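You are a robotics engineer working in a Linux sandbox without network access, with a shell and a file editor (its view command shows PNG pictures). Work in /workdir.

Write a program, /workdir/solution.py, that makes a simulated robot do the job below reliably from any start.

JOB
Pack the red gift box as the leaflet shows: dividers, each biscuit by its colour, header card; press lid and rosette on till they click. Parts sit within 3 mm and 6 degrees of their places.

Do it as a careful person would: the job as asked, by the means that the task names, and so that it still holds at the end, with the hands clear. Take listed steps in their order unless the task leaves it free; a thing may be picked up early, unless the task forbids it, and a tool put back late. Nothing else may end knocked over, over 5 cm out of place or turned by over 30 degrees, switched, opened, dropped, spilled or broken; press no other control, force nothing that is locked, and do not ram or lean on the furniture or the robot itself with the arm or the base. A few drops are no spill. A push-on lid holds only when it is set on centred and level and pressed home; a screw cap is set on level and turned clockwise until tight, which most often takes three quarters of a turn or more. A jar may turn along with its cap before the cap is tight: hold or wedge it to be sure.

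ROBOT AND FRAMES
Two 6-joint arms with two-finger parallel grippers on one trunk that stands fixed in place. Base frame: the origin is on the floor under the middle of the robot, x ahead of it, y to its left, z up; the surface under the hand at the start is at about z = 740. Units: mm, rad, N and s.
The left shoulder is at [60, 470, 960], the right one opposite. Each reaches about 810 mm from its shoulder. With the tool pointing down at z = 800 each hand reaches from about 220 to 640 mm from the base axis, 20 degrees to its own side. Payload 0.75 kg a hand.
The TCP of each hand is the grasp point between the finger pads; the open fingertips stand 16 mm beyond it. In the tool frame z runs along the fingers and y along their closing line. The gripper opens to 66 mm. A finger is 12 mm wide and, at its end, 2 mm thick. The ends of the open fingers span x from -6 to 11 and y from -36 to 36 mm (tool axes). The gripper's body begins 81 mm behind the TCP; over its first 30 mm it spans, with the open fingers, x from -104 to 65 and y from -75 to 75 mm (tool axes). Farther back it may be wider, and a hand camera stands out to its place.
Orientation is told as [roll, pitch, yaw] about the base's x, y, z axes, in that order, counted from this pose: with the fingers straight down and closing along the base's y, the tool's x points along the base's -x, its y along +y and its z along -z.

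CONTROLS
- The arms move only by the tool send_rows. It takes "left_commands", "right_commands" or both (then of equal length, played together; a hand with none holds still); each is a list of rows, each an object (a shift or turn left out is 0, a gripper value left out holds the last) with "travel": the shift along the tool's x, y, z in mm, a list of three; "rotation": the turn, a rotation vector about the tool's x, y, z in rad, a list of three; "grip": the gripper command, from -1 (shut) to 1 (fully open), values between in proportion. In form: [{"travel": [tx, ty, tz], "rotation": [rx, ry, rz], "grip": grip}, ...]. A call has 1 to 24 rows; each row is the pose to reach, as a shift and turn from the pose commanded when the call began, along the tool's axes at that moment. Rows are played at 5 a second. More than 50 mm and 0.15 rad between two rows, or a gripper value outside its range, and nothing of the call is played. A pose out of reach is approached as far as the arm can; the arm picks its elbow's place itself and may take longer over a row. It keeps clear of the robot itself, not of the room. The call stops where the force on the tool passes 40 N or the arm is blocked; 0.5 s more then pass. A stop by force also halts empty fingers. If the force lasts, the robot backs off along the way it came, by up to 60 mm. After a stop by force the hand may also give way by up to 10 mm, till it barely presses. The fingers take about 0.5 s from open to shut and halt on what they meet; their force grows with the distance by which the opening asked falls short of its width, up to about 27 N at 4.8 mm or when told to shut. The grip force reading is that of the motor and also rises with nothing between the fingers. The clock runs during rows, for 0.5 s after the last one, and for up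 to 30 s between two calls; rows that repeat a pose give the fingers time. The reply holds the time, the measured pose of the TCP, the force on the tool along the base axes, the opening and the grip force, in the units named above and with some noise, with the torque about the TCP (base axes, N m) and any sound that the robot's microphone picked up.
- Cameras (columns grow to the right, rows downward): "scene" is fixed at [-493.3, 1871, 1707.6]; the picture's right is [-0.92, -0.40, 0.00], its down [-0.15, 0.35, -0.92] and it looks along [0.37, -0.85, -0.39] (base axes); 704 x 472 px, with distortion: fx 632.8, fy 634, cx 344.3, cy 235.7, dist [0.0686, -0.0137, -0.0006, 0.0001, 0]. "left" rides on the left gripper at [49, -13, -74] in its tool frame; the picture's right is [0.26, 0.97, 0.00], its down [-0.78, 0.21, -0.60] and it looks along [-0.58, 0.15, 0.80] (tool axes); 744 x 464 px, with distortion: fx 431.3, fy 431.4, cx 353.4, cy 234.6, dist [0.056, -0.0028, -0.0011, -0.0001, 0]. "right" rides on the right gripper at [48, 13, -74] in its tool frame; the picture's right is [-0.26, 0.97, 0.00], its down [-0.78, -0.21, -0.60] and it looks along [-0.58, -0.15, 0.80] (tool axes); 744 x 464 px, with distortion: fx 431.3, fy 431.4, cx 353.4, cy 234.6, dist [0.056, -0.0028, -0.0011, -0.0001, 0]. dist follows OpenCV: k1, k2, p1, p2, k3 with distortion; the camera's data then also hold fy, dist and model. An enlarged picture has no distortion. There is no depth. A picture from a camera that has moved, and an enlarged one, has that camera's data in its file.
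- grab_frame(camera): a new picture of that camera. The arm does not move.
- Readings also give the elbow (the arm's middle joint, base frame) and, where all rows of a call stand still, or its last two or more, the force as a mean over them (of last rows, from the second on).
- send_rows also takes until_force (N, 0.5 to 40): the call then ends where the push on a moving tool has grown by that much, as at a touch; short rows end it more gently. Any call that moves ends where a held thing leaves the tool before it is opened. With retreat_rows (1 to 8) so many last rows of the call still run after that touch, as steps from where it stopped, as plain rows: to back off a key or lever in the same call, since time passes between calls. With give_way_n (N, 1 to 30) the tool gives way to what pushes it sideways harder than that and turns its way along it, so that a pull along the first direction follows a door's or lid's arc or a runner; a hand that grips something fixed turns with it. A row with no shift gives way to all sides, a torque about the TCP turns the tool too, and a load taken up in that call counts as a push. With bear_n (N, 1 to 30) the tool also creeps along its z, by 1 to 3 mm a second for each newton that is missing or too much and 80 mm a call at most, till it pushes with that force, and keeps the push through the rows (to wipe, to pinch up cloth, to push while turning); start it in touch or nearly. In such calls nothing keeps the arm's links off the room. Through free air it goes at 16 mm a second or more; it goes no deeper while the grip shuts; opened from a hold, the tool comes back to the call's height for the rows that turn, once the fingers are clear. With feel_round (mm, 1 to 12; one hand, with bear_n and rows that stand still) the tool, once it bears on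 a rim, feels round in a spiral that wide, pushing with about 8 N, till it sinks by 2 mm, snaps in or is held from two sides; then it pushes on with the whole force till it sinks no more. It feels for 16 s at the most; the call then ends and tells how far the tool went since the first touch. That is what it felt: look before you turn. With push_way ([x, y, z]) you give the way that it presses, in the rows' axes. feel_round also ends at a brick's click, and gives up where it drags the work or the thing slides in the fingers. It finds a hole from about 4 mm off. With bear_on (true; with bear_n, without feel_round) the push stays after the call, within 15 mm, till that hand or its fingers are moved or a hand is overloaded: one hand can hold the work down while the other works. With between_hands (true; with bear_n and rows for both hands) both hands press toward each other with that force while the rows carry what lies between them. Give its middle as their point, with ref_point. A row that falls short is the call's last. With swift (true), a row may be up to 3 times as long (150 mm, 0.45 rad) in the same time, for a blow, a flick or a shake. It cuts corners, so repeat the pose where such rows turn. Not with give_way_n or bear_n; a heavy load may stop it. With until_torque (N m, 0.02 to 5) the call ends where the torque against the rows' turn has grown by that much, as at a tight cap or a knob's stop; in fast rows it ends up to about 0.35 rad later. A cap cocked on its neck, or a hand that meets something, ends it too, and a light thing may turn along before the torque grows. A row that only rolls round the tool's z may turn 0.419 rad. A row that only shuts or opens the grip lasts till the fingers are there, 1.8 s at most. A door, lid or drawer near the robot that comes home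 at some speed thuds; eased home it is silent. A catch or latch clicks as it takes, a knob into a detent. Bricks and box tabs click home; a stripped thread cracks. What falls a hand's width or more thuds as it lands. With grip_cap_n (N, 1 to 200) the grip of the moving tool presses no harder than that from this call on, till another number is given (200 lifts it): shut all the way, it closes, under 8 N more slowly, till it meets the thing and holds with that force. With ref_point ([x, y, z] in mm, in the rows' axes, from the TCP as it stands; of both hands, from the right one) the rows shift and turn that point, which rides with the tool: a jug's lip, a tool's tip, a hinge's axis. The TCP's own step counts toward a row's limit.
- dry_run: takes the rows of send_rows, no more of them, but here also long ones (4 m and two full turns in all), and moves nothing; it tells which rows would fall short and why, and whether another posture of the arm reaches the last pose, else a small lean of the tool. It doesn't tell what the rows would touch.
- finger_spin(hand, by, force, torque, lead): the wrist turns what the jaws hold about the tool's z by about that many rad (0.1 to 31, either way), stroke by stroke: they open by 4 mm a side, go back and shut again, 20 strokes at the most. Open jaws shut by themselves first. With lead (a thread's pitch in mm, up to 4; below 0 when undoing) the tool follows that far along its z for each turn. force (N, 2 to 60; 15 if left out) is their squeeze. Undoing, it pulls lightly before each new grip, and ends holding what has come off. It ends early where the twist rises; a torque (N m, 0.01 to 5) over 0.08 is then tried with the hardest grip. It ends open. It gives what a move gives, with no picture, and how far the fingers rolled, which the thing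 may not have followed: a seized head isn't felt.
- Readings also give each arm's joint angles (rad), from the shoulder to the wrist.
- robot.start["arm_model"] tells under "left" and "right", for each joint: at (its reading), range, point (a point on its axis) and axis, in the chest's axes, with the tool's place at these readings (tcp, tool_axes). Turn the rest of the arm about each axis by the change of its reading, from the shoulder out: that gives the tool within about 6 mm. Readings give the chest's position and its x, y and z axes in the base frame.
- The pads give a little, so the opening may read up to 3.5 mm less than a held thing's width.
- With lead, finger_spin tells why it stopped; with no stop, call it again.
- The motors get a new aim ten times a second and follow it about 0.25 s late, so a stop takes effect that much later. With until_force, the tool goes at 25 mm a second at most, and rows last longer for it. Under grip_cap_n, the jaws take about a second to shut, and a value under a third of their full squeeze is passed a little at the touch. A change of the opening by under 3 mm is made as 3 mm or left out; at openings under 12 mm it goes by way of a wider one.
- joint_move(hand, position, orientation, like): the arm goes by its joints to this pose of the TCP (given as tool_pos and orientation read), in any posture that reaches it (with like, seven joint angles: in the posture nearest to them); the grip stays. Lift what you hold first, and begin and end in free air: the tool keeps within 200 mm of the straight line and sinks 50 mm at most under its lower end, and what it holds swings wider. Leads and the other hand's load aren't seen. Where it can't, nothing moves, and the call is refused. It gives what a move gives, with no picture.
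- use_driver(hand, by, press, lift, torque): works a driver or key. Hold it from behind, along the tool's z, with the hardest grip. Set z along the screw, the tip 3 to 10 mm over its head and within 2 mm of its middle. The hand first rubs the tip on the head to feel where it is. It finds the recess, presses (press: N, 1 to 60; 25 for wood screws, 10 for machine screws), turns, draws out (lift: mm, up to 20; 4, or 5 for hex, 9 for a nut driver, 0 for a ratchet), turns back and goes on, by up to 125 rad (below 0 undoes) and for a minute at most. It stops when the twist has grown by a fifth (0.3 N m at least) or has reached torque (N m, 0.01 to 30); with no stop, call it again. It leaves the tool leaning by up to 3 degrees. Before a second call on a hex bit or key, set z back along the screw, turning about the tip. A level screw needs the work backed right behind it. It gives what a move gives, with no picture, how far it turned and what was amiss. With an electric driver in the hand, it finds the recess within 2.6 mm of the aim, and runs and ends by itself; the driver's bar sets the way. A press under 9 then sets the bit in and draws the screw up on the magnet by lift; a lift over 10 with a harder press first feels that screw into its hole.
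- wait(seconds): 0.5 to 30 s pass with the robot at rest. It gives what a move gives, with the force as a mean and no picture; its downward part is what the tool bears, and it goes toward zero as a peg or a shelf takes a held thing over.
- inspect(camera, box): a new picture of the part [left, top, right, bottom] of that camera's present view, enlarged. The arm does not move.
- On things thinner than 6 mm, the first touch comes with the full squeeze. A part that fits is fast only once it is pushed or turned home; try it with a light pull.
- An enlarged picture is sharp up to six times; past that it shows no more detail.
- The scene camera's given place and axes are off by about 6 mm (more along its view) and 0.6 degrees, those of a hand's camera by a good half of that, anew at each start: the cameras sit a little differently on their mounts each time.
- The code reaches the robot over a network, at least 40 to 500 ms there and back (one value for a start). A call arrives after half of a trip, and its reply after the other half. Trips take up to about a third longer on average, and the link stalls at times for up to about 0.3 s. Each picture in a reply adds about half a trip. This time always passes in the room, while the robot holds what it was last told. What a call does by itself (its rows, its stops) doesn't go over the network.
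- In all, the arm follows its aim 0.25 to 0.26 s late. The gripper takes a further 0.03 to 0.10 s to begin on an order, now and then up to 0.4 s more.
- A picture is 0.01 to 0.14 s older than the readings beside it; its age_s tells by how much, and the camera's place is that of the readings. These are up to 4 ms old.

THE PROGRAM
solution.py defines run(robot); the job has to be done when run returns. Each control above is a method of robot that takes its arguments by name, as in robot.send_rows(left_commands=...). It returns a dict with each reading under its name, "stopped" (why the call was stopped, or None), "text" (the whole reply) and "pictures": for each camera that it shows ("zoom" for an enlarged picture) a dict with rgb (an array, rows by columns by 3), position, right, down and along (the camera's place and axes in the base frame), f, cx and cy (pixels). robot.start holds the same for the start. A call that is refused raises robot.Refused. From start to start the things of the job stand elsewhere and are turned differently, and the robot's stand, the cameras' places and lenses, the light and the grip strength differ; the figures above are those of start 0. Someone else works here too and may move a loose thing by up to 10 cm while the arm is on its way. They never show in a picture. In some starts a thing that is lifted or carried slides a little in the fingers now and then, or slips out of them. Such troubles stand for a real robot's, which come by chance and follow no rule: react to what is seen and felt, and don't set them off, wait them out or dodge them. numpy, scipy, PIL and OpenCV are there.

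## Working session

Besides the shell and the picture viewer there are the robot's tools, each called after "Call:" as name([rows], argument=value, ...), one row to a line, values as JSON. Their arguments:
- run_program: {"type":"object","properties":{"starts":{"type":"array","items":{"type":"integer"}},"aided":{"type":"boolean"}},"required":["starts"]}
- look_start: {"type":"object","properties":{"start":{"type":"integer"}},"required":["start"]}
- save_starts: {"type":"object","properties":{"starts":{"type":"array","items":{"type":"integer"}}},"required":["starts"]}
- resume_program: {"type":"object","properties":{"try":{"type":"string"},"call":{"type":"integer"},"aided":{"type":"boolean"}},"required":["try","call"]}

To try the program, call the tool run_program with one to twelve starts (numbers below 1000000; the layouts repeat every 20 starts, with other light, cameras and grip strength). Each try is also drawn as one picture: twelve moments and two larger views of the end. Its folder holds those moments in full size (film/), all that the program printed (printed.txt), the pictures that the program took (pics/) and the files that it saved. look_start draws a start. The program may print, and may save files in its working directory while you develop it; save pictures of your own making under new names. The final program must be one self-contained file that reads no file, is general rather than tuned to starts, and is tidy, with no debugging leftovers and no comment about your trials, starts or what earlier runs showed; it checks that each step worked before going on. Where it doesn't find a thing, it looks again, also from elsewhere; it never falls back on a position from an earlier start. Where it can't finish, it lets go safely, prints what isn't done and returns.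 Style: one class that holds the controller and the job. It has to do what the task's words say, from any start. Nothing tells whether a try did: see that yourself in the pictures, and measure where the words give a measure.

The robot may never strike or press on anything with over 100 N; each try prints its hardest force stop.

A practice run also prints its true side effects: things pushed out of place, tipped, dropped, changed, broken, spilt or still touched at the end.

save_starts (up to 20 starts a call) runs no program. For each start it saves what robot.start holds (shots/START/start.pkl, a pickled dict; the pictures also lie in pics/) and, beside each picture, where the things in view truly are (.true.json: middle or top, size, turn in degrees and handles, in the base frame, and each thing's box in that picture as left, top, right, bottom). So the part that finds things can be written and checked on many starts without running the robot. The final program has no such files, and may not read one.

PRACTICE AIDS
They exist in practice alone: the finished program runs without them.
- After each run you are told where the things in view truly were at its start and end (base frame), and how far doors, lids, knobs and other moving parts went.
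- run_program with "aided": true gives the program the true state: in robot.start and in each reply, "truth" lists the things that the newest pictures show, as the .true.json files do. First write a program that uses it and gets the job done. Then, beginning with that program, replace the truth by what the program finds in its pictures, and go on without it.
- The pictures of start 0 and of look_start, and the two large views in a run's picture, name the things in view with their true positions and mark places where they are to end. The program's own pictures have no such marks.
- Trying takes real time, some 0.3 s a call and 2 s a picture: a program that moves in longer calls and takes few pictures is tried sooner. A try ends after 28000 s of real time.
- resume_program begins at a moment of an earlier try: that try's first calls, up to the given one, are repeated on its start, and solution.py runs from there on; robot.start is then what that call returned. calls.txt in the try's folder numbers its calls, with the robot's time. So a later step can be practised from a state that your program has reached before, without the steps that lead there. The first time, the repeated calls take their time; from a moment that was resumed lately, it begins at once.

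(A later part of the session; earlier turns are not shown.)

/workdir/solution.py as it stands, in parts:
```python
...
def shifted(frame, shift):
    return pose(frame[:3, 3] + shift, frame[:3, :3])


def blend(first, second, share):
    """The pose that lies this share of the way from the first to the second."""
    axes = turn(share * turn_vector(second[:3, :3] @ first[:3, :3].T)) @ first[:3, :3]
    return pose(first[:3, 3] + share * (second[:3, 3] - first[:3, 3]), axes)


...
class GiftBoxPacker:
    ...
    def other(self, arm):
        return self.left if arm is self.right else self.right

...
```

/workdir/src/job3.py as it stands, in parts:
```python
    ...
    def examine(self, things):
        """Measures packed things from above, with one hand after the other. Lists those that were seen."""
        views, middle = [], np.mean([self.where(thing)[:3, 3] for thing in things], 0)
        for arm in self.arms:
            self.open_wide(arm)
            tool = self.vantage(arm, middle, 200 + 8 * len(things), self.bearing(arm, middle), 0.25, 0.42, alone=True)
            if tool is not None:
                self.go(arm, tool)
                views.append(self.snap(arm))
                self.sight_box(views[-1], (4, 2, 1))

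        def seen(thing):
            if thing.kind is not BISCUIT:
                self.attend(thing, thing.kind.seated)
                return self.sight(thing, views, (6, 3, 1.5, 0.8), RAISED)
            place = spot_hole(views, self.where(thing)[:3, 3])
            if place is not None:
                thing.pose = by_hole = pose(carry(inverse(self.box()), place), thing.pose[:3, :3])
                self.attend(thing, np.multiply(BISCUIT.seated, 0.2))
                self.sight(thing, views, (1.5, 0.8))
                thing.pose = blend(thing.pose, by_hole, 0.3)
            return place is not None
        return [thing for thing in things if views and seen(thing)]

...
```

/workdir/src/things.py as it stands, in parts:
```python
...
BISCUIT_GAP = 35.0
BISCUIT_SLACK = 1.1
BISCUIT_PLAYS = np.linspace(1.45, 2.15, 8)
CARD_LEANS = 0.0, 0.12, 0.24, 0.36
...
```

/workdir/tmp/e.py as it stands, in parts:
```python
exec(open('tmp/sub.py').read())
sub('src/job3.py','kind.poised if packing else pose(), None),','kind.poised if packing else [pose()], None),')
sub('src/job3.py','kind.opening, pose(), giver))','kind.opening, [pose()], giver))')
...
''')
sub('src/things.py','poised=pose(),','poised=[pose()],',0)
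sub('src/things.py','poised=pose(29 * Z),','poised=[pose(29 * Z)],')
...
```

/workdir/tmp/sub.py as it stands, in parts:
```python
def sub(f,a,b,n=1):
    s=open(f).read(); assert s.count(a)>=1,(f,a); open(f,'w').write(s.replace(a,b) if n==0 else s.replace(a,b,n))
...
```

```bash
cd /workdir; for f in $(grep -l "not between the fingers" runs/0[3-6]*/dev.txt); do echo "== $f"; grep -B5 "not between the fingers" $f | cut -c1-210 | grep -v "settle\|fit " | tail -12; done 2>/dev/null | head -150; ls runs/0[3-6]*/dev.txt | wc -l
```

```text
== runs/031_start26/dev.txt
   slide True [0.6 -0.3 -0.6 | -0.2 -0.1 0.0] [-3. -5. -1.] gap 52.1 call 515
   call 518 send_rows stopped: stopped in row 4 (right hand): the held thing left the tool; the commanded pose is now the measured one | right joints allow a turn about the tool's z of: [3.316, -2.618] stopped 
   slide False [-0.8 -2.4 -17.9 | -0.6 0.1 0.3] [-4. -6. -0.] gap 18.5 call 518
Trouble: the biscuit is not between the fingers
--
   slide True [3.7 2.9 11.6 | 0.9 -1.2 -0.1] [4. 4. 5.] gap 32.3 call 1003
   sight False v282 23/102 rest 394/684 s7 16% in box [3.9 3.0 59.3 | 0.4 -1.5 44.9] in hand [-6.3 0.1 -0.3 | -4.0 -5.2 0.5]
   SINKS -3 False height 9.5
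   slide True [0.1 -0.8 -2.7 | 0.0 0.2 -0.2] [ 5.  4. -2.] gap 32.3 call 1006
Trouble: the rosette is not between the fingers
== runs/037_start46/dev.txt
   slide True [-0.7 0.5 0.4 | -0.0 0.1 -0.1] [-7. -1. -0.] gap 34.0 call 70
   slide True [-2.2 -1.0 -4.9 | -0.2 0.6 -0.1] [ 6.  1. -3.] gap 16.6 call 76
   call 77 send_rows stopped: stopped in row 5 (right hand): the held thing left the tool; the commanded pose is now the measured one | right joints allow a turn about the tool's z of: [2.793, -3.142] stopped i
Trouble: the right arm met something on its way
Trouble: the lid is not between the fingers
--
  dev_run:2045
  trial:2101
  line_up:1599
  measure_held:1591
  check_grip:1564
 RuntimeError('the rosette is not between the fingers')
== runs/038_start38/dev.txt
   sight True v191 41/41 rest 8/28 s1 103% in box [-195.0 70.5 7.9 | -0.0 -0.0 75.7] 
   slide True [5.6 9.0 25.5 | 2.2 -2.4 1.1] [-1. -1.  9.] gap 51.9 call 669
   slide True [9.6 9.7 35.3 | 3.0 -2.7 0.4] [ -6. -11.  20.] gap 52.1 call 677
Trouble: the biscuit is not between the fingers
== runs/038_start54/dev.txt
   slide True [2.3 4.3 11.5 | 1.1 -1.0 0.7] [-1. -4.  7.] gap 51.9 call 429
   slide True [5.0 8.0 21.0 | 2.1 -1.5 0.8] [-3. -3. 16.] gap 51.9 call 437
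   call 446 send_rows stopped: None | right hand out of reach, approached as far as the arm can: row 1 (row 1: the arm can't take that pose from this posture; short by 0.0 mm and 0.052 rad) right joints allow a
Trouble: the biscuit is not between the fingers
== runs/047_start1008/dev.txt
   sight True v220 109/110 rest 0/0 s12 100% in box [186.8 -366.9 7.7 | -0.0 -0.0 30.1] 
   slide True [-0.5 -0.1 1.2 | -0.0 -0.0 -0.1] [-15.   0.   0.] gap 34.0 call 754
   slide True [-0.9 0.6 0.3 | 0.1 0.2 0.1] [-4.  1. -1.] gap 34.0 call 755
Trouble: the lid is not between the fingers
== runs/049_start44/dev.txt
   sight True v121 82/94 rest 256/282 s3 80% in box [-47.8 -72.2 45.1 | -0.0 -0.1 45.1] in hand [0.5 -0.1 3.6 | -0.0 0.0 -0.0]
   call 386 send_rows stopped: stopped in row 5 (right hand): the held thing left the tool; the commanded pose is now the measured one | right joints allow a turn about the tool's z of: [2.967, -2.967] stopped 
   slide False [-1.2 -1.5 -1.8 | -0.1 0.2 -0.1] [-5. -6. -0.] gap 13.9 call 386
Trouble: the biscuit is not between the fingers
== runs/049_start56/dev.txt
   slide True [-0.8 0.2 0.3 | 0.1 0.1 -0.0] [-4.  4.  0.] gap 51.5 call 643
   slide True [-0.4 -0.4 0.6 | 0.0 -0.1 0.1] [ 4. -4. -2.] gap 35.4 call 649
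   call 650 send_rows stopped: stopped in row 11 (left hand): the held thing left the tool; the commanded pose is now the measured one | left joints allow a turn about the tool's z of: [2.793, -3.316] stopped i
Trouble: the left arm met something on its way
Trouble: the biscuit is not between the fingers
== runs/052_start44/dev.txt
   slide True [0.0 -1.1 -1.2 | 0.0 0.1 0.0] [ 2.  5. -1.] gap 51.8 call 379
   slide True [-0.5 -0.7 -3.5 | -0.3 0.2 0.1] [ 7. 17. -2.] gap 35.3 call 387
SLIP 8 -40 -26 60
   slide True [0.2 -0.2 -0.1 | -0.1 -0.1 -0.1] [ 0.  1. -2.] gap 52.4 call 391
Trouble: the biscuit is not between the fingers
--
   slide True [-0.9 -0.8 -2.0 | -0.3 0.1 -0.0] [ 2.  1. -1.] gap 52.1 call 405
   slide True [-0.2 0.1 -1.8 | -0.3 -0.0 0.1] [ 4.  4. -2.] gap 35.6 call 409
SLIP 8 -30 -75 60
   slide True [-0.1 -0.1 -1.8 | -0.2 -0.0 -0.1] [ 2.  1. -2.] gap 52.4 call 413
Trouble: the biscuit is not between the fingers
== runs/053_start44/dev.txt
--
   slide True [-0.7 -0.0 -0.5 | 0.0 0.1 -0.2] [-1. -1. -1.] gap 52.1 call 397
   slide True [-0.5 -0.5 -1.1 | 0.1 -0.0 0.0] [ 1. -1. -2.] gap 36.0 call 402
SLIP 9 -44 -5 60
   slide True [-0.9 0.3 -3.6 | 0.3 0.3 -0.0] [  6. -10.  -1.] gap 52.1 call 407
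Trouble: the biscuit is not between the fingers
--
   slide True [0.2 -0.0 -0.7 | 0.1 -0.0 0.3] [ 1. -0. -1.] gap 52.1 call 421
   slide True [-0.1 0.9 -0.0 | -0.0 -0.1 -0.1] [ 2. -4. -1.] gap 36.3 call 423
SLIP 9 -42 -70 60
   slide True [-0.8 1.0 -4.2 | 0.2 0.2 -0.1] [ 1. -1. -2.] gap 52.4 call 427
Trouble: the biscuit is not between the fingers
== runs/061_start94/dev.txt
   sight True v222 56/56 rest 0/0 s0 102% in box [16.0 -479.7 13.1 | -0.1 -0.2 -14.4] 
   slide True [-1.5 -1.0 1.3 | -0.1 0.1 -0.1] [-1.  0. -2.] gap 59.8 call 786
   slide True [-1.7 -0.4 -0.7 | 0.1 0.3 -0.1] [ 2.  0. -2.] gap 59.8 call 788
Trouble: the rosette is not between the fingers
== runs/064_start114/dev.txt
   slide True [-0.5 0.8 0.2 | 0.3 -0.1 0.2] [ 1.  1. -1.] gap 33.8 call 852
   call 855 send_rows stopped: stopped in row 5 (right hand): the held thing left the tool; the commanded pose is now the measured one | right joints allow a turn about the tool's z of: [3.316, -2.618] stopped 
   slide False [-0.9 0.3 -4.5 | 0.2 0.4 0.1] [1. 0. 0.] gap 0.0 call 855
Trouble: the lid is not between the fingers
== runs/064_start118/dev.txt
   slide True [-1.0 0.2 -5.0 | 0.0 0.5 -0.3] [ 6.  2. -4.] gap 16.8 call 1005
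TWISTED 10.2
   call 1007 send_rows stopped: stopped in row 7 (right hand): the held thing left the tool; the commanded pose is now the measured one | right joints allow a turn about the tool's z of: [2.967, -2.967] stopped
Trouble: the right arm met something on its way
Trouble: the lid is not between the fingers
== runs/065_start144/dev.txt
   sight True v220 128/131 rest 0/0 s4 98% in box [69.7 -263.6 8.8 | 0.1 -0.2 -0.0] 
   slide True [1.1 0.4 -0.4 | 0.1 -0.2 -0.3] [ 0. -0. -0.] gap 34.1 call 796
   slide True [0.5 0.2 -1.2 | 0.1 -0.1 0.1] [ 1.  0. -1.] gap 34.1 call 798
Trouble: the lid is not between the fingers
124
```

```bash
cd /workdir; for r in 064_start118 064_start114 065_start144 065_start145 047_start1008; do echo "== $r"; awk '/PICK lid/{f=1} f{print; n++} n>22{exit}' runs/$r/dev.txt | grep -v "settle\|fit " | cut -c1-230; done; grep -c "" runs/06[02]*/printed.txt | head -30; grep -h "Trouble" runs/055*/printed.txt runs/062*/printed.txt | sort | uniq -c
```

```text
== 064_start118
PICK lid None right cost 2.7 at [ 666.4  -374.84]  to [ 0.   0.  37.5] offset 0.0 tilt 0.60 call 995 view 252
   sight True v252 106/107 rest 0/0 s2 100% in box [127.5 -363.6 8.8 | 0.1 -0.1 -19.7] 
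   slide True [-0.2 0.4 -0.0 | -0.1 -0.0 -0.2] [ 0. -0.  0.] gap 34.0 call 999
   slide True [-0.9 0.8 0.6 | 0.1 -0.0 -0.1] [-2.  0. -2.] gap 34.0 call 1000
   slide True [-1.0 0.2 -5.0 | 0.0 0.5 -0.3] [ 6.  2. -4.] gap 16.8 call 1005
TWISTED 10.2
   call 1007 send_rows stopped: stopped in row 7 (right hand): the held thing left the tool; the commanded pose is now the measured one | right joints allow a turn about the tool's z of: [2.967, -2.967] stopped in row 7 (right han
Trouble: the right arm met something on its way
Trouble: the lid is not between the fingers
box [537.24 -11.21] leaflet [147.15  25.17] 0
long (561 -11 -0) long (513 -11 -0) short(537 -11 -90) short(537 -59 -90) short(537 37 -90) card(625 -12 -0) brown(537 -83 45) brown(489 62 -45) pink(585 -83 45) green(584 60 -0) green(489 -35 -45) brown(585 -36 -0) pink(538 60 -0
PICK lid None right cost 2.6 at [ 619.84 -364.89]  to [ 0.   0.  37.5] offset 0.0 tilt 0.45 call 1017 view 256
   sight True v256 118/119 rest 0/0 s3 100% in box [81.7 -354.3 8.7 | 0.2 -0.1 -24.1] 
   slide True [0.8 -0.2 -0.9 | -0.1 -0.1 -0.0] [ 9.  1. -2.] gap 34.0 call 1021
   slide True [-0.8 -0.0 0.3 | 0.1 0.2 0.0] [-8. -1. -0.] gap 34.0 call 1022
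   slide True [-0.6 0.3 -3.6 | -0.0 0.3 0.2] [ 5.  1. -2.] gap 16.8 call 1025
   slide True [-1.0 -0.7 -0.3 | -0.1 0.3 0.3] [-13. -13.  -2.] gap 16.8 call 1029
   sight True v257 93/215 rest 232/275 s11 32% in box [-0.5 -1.3 57.7 | 0.2 0.3 0.3] in hand [-0.9 -0.1 0.4 | 0.1 -0.0 0.2]
   slide True [0.7 0.0 1.1 | 0.2 -0.2 -0.1] [12. 12. -1.] gap 16.8 call 1032
== 064_start114
PICK lid None right cost 1.6 at [ 549.37 -307.52]  to [ 0.   0.  37.5] offset 0.0 tilt 0.30 call 846 view 226
   sight True v226 136/136 rest 0/4 s4 101% in box [57.3 -244.9 8.7 | 0.1 -0.2 -0.1] 
   slide True [-1.1 -0.0 -2.9 | -0.1 0.4 0.2] [ 4.  2. -1.] gap 33.8 call 850
   slide True [-0.5 0.8 0.2 | 0.3 -0.1 0.2] [ 1.  1. -1.] gap 33.8 call 852
   call 855 send_rows stopped: stopped in row 5 (right hand): the held thing left the tool; the commanded pose is now the measured one | right joints allow a turn about the tool's z of: [3.316, -2.618] stopped in row 5 (right hand
   slide False [-0.9 0.3 -4.5 | 0.2 0.4 0.1] [1. 0. 0.] gap 0.0 call 855
Trouble: the lid is not between the fingers
   slide True [-0.4 -0.1 0.2 | -0.2 0.2 -0.1] [8. 2. 0.] gap 33.8 call 859
box [495.27 -62.6 ] leaflet [152.9   52.54] 0
long (471 -62 -1) long (519 -63 179) short(495 -63 -91) short(494 -111 -91) short(496 -15 -91) card(583 -64 -1) brown(494 -133 -1) brown(450 10 -46) green(546 8 -1) pink(447 -39 -46) brown(542 -87 -1) pink(542 -134 44) pink(497 9 
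PICK lid None right cost 3.6 at [ 547.01 -308.61]  to [ 0.   0.  37.5] offset 0.0 tilt 0.30 call 866 view 230
   sight True v230 136/136 rest 0/0 s3 101% in box [55.0 -246.0 8.5 | 0.0 -0.2 -3.0] 
   slide True [-1.0 -0.0 0.3 | 0.0 -0.1 0.0] [ 3.  2. -1.] gap 33.8 call 870
   slide True [-1.6 -1.1 -0.6 | -0.2 0.4 -0.2] [-1. -1. -1.] gap 33.8 call 871
   slide True [-2.3 -0.3 -2.4 | -0.0 0.3 0.1] [-1. -1. -2.] gap 16.7 call 880
TWISTED -5.3
   slide True [-0.2 0.7 0.8 | 0.1 0.1 0.3] [-0.  1. -1.] gap 16.7 call 884
   sight True v231 109/205 rest 284/343 s17 29% in box [-1.4 -0.3 57.5 | 0.3 0.1 5.9] in hand [0.2 -0.0 0.4 | -0.3 -0.1 -0.4]
   slide True [-2.1 -0.2 -1.3 | -0.3 0.4 -0.1] [-7. -7. -1.] gap 16.7 call 887
== 065_start144
PICK lid None right cost 1.3 at [ 515.04 -318.63]  to [ 0.   0.  37.5] offset 0.0 tilt 0.15 call 792 view 220
   sight True v220 128/131 rest 0/0 s4 98% in box [69.7 -263.6 8.8 | 0.1 -0.2 -0.0] 
   slide True [1.1 0.4 -0.4 | 0.1 -0.2 -0.3] [ 0. -0. -0.] gap 34.1 call 796
   slide True [0.5 0.2 -1.2 | 0.1 -0.1 0.1] [ 1.  0. -1.] gap 34.1 call 798
Trouble: the lid is not between the fingers
   slide True [-0.3 -0.1 -1.7 | 0.2 0.2 -0.0] [ 6.  2. -2.] gap 34.1 call 804
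box [443.81 -55.31] leaflet [134.23  90.82] 0
long (420 -55 0) long (468 -55 0) short(444 -7 -90) short(444 -55 -90) short(444 -103 -90) card(531 -55 0) brown(394 16 0) green(443 -32 0) brown(492 -79 45) pink(492 -127 45) brown(445 -127 0) green(492 17 -45) pink(444 17 -45) p
PICK lid None right cost 1.4 at [ 577.87 -381.47]  to [ 0.   0.  37.5] offset 0.0 tilt 0.15 call 811 view 224
   sight True v224 129/133 rest 0/0 s2 96% in box [131.3 -327.0 8.9 | 0.0 -0.2 -0.6] 
   slide True [0.3 0.2 -0.3 | 0.1 -0.0 0.2] [ 8.  0. -1.] gap 34.1 call 815
   slide True [-0.2 -0.2 -0.2 | 0.0 -0.1 -0.1] [-4. -1. -1.] gap 34.1 call 816
   slide True [-1.2 -0.3 -3.9 | -0.1 0.4 -0.1] [ 1.  0. -3.] gap 16.8 call 818
   slide True [-0.3 -0.9 -2.9 | -0.3 0.1 -0.4] [-2. -2. -2.] gap 16.8 call 823
   sight True v225 56/147 rest 170/273 s23 32% in box [0.4 -1.4 54.5 | -0.5 0.3 -0.0] in hand [-0.6 -0.3 -0.4 | 0.0 0.1 -0.3]
   slide True [-0.4 0.8 1.7 | 0.1 -0.1 0.1] [ -9. -11.  -1.] gap 16.8 call 826
   sight True v227 122/148 rest 180/250 s6 75% in box [-0.3 0.7 51.1 | 0.0 0.0 -0.0] in hand [-0.7 -0.3 -0.3 | 0.0 0.1 -0.2]
== 065_start145
PICK lid None right cost 1.4 at [ 581.04 -465.97]  to [ 0.   0.  37.5] offset 0.0 tilt 0.00 call 945 view 245
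   sight False v245 10/134 rest 0/0 s3 4% in box [139.8 -360.8 9.0 | 0.0 0.0 52.2] 
Trouble: the lid is not where it was
   slide True [0.4 -1.0 -0.3 | 0.1 0.2 0.2] [4. 1. 1.] gap 65.7 call 948
box [ 442.36 -104.74] leaflet [138.97 115.53] -3
long (418 -105 -0) long (466 -105 -0) short(443 -57 -90) short(442 -105 -90) short(442 -153 -90) card(530 -105 -0) brown(395 -33 -45) brown(442 -176 45) green(491 -32 -0) pink(441 -34 -0) brown(490 -128 45) pink(490 -176 -0) pink(
PICK lid None right cost 1.4 at [ 546.29 -536.72]  to [ 0.   0.  37.5] offset 0.0 tilt 0.00 call 954 view 249
   sight True v249 133/139 rest 0/0 s2 94% in box [103.6 -432.2 8.5 | 0.0 -0.1 -126.2] 
   slide True [0.9 -0.3 -0.9 | -0.0 0.1 0.1] [ 2. -0. -1.] gap 33.5 call 958
   slide True [0.5 -0.4 -0.0 | -0.0 0.0 -0.3] [-11.   2.  -2.] gap 33.5 call 959
   slide True [0.7 0.5 -1.6 | 0.0 0.4 -0.1] [ 8. -2. -1.] gap 16.8 call 961
   slide True [-0.3 0.1 0.8 | -0.2 -0.0 -0.1] [-4. -4.  0.] gap 16.8 call 966
   sight True v250 60/202 rest 211/237 s9 27% in box [0.5 -1.6 58.4 | 0.2 0.0 0.3] in hand [2.1 -0.6 -0.7 | 0.0 -0.3 -0.5]
   slide True [1.2 1.1 2.8 | 0.5 -0.2 0.2] [ 3.  4. -2.] gap 16.8 call 969
   sight True v252 115/148 rest 198/238 s9 73% in box [-0.3 1.2 49.8 | -0.4 -0.5 0.1] in hand [0.6 -0.3 -0.6 | 0.2 0.3 -0.6]
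   slide True [0.5 -0.2 4.9 | 0.2 -0.2 0.0] [-12. -11.   1.] gap 16.8 call 977
   sight True v254 121/142 rest 162/206 s6 71% in box [0.6 -0.4 38.3 | -0.1 -0.0 0.1] in hand [0.5 -0.0 -0.3 | -0.0 0.5 -0.7]
   SINKS -4 True height 0.8
   call 982 send_rows stopped: None | right joints allow a turn about the tool's z of: [3.84, -2.094] heard: snap
== 047_start1008
PICK lid None right cost 2.9 at [ 673.35 -377.2 ]  to [ 0.   0.  37.5] offset 0.0 tilt 0.45 call 750 view 220
   sight True v220 109/110 rest 0/0 s12 100% in box [186.8 -366.9 7.7 | -0.0 -0.0 30.1] 
   slide True [-0.5 -0.1 1.2 | -0.0 -0.0 -0.1] [-15.   0.   0.] gap 34.0 call 754
   slide True [-0.9 0.6 0.3 | 0.1 0.2 0.1] [-4.  1. -1.] gap 34.0 call 755
Trouble: the lid is not between the fingers
   slide True [-0.9 0.1 -1.9 | -0.1 -0.0 -0.1] [16.  1. -3.] gap 34.0 call 759
box [486.34  -9.18] leaflet [119.65  38.57] 3
long (510 -9 -0) long (462 -9 -0) short(486 -57 -90) short(486 -9 -90) short(487 39 -90) card(574 -10 -0) brown(439 61 -45) brown(534 -33 45) brown(486 -81 45) pink(533 -81 45) green(486 14 -45) pink(487 62 -45) green(437 -34 -45)
PICK lid None right cost 2.4 at [ 605.3 -378.6]  to [ 0.   0.  37.5] offset 0.0 tilt 0.30 call 766 view 224
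   sight True v224 136/139 rest 0/0 s9 98% in box [119.5 -367.9 7.9 | 0.1 -0.0 31.8] 
   slide True [1.3 -0.4 -1.5 | 0.1 -0.1 -0.1] [-0. -0. -2.] gap 34.0 call 770
   slide True [0.4 -0.0 -0.1 | -0.2 0.0 -0.1] [ 4.  0. -2.] gap 34.0 call 772
   slide True [0.3 -0.6 -2.5 | -0.2 0.0 -0.2] [12.  1. -2.] gap 16.7 call 774
   slide True [-0.4 0.2 2.8 | 0.2 0.1 0.2] [-11. -12.  -2.] gap 16.7 call 779
   sight True v225 96/239 rest 257/387 s10 36% in box [1.4 0.5 58.1 | 0.8 -1.1 0.4] in hand [-1.1 -0.5 1.5 | -0.0 -1.5 -0.2]
   slide True [-1.0 0.5 -3.1 | 0.1 0.3 -0.1] [11. 13. -1.] gap 16.7 call 782
   sight True v227 115/211 rest 212/357 s8 45% in box [-0.3 -0.8 48.4 | -0.3 1.2 -0.1] in hand [-1.2 -0.5 1.5 | -0.3 -0.5 0.3]
runs/060_start2006/printed.txt:0
runs/062_start2012/printed.txt:1
runs/062_start2013/printed.txt:1
runs/062_start2014/printed.txt:1
runs/062_start2015/printed.txt:2
runs/062_start2016/printed.txt:1
runs/062_start2017/printed.txt:1
runs/062_start2018/printed.txt:1
runs/062_start2019/printed.txt:4
runs/062_start2020/printed.txt:1
runs/062_start2021/printed.txt:1
runs/062_start2022/printed.txt:2
runs/062_start2023/printed.txt:1
      1 Trouble: the lid does not go on
      1 Trouble: the lid is not where it was
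      2 Trouble: the right arm cannot reach along its way
      4 Trouble: the right arm cannot reach its goal
```

```bash
cd /workdir; python - <<'E'
exec(open('tmp/sub.py').read())
sub('src/job3.py','thing.pose = blend(thing.pose, by_hole, 0.3)','thing.pose = shifted(blend(thing.pose, by_hole, 0.3), BISCUIT_BIAS)')
sub('src/job3.py','''"""Measures packed things from above, with one hand after the other. Lists those that were seen."""''','''"""Measures packed things from above, with one hand after the other. Lists those that were seen.

        A biscuit in its cell seems a little nearer than it is, which is allowed for.
        """''')
sub('src/things.py','BISCUIT_SLACK = 1.1\n','BISCUIT_BIAS = 0.3 * X\nBISCUIT_SLACK = 1.1\n')
E
python tmp/build.py; awk 'length>120' solution.py; python tmp/lint.py | grep -v "unused local\|top$"; python -c "import solution"; grep -n "def shifted" -A4 solution.py; cp solution.py tmp/final_066.py
```

```text
2116 lines
unused __init__
62:def shifted(frame, shift):
63-    return pose(frame[:3, 3] + shift, frame[:3, :3])
64-
65-
66-def blend(first, second, share):
```

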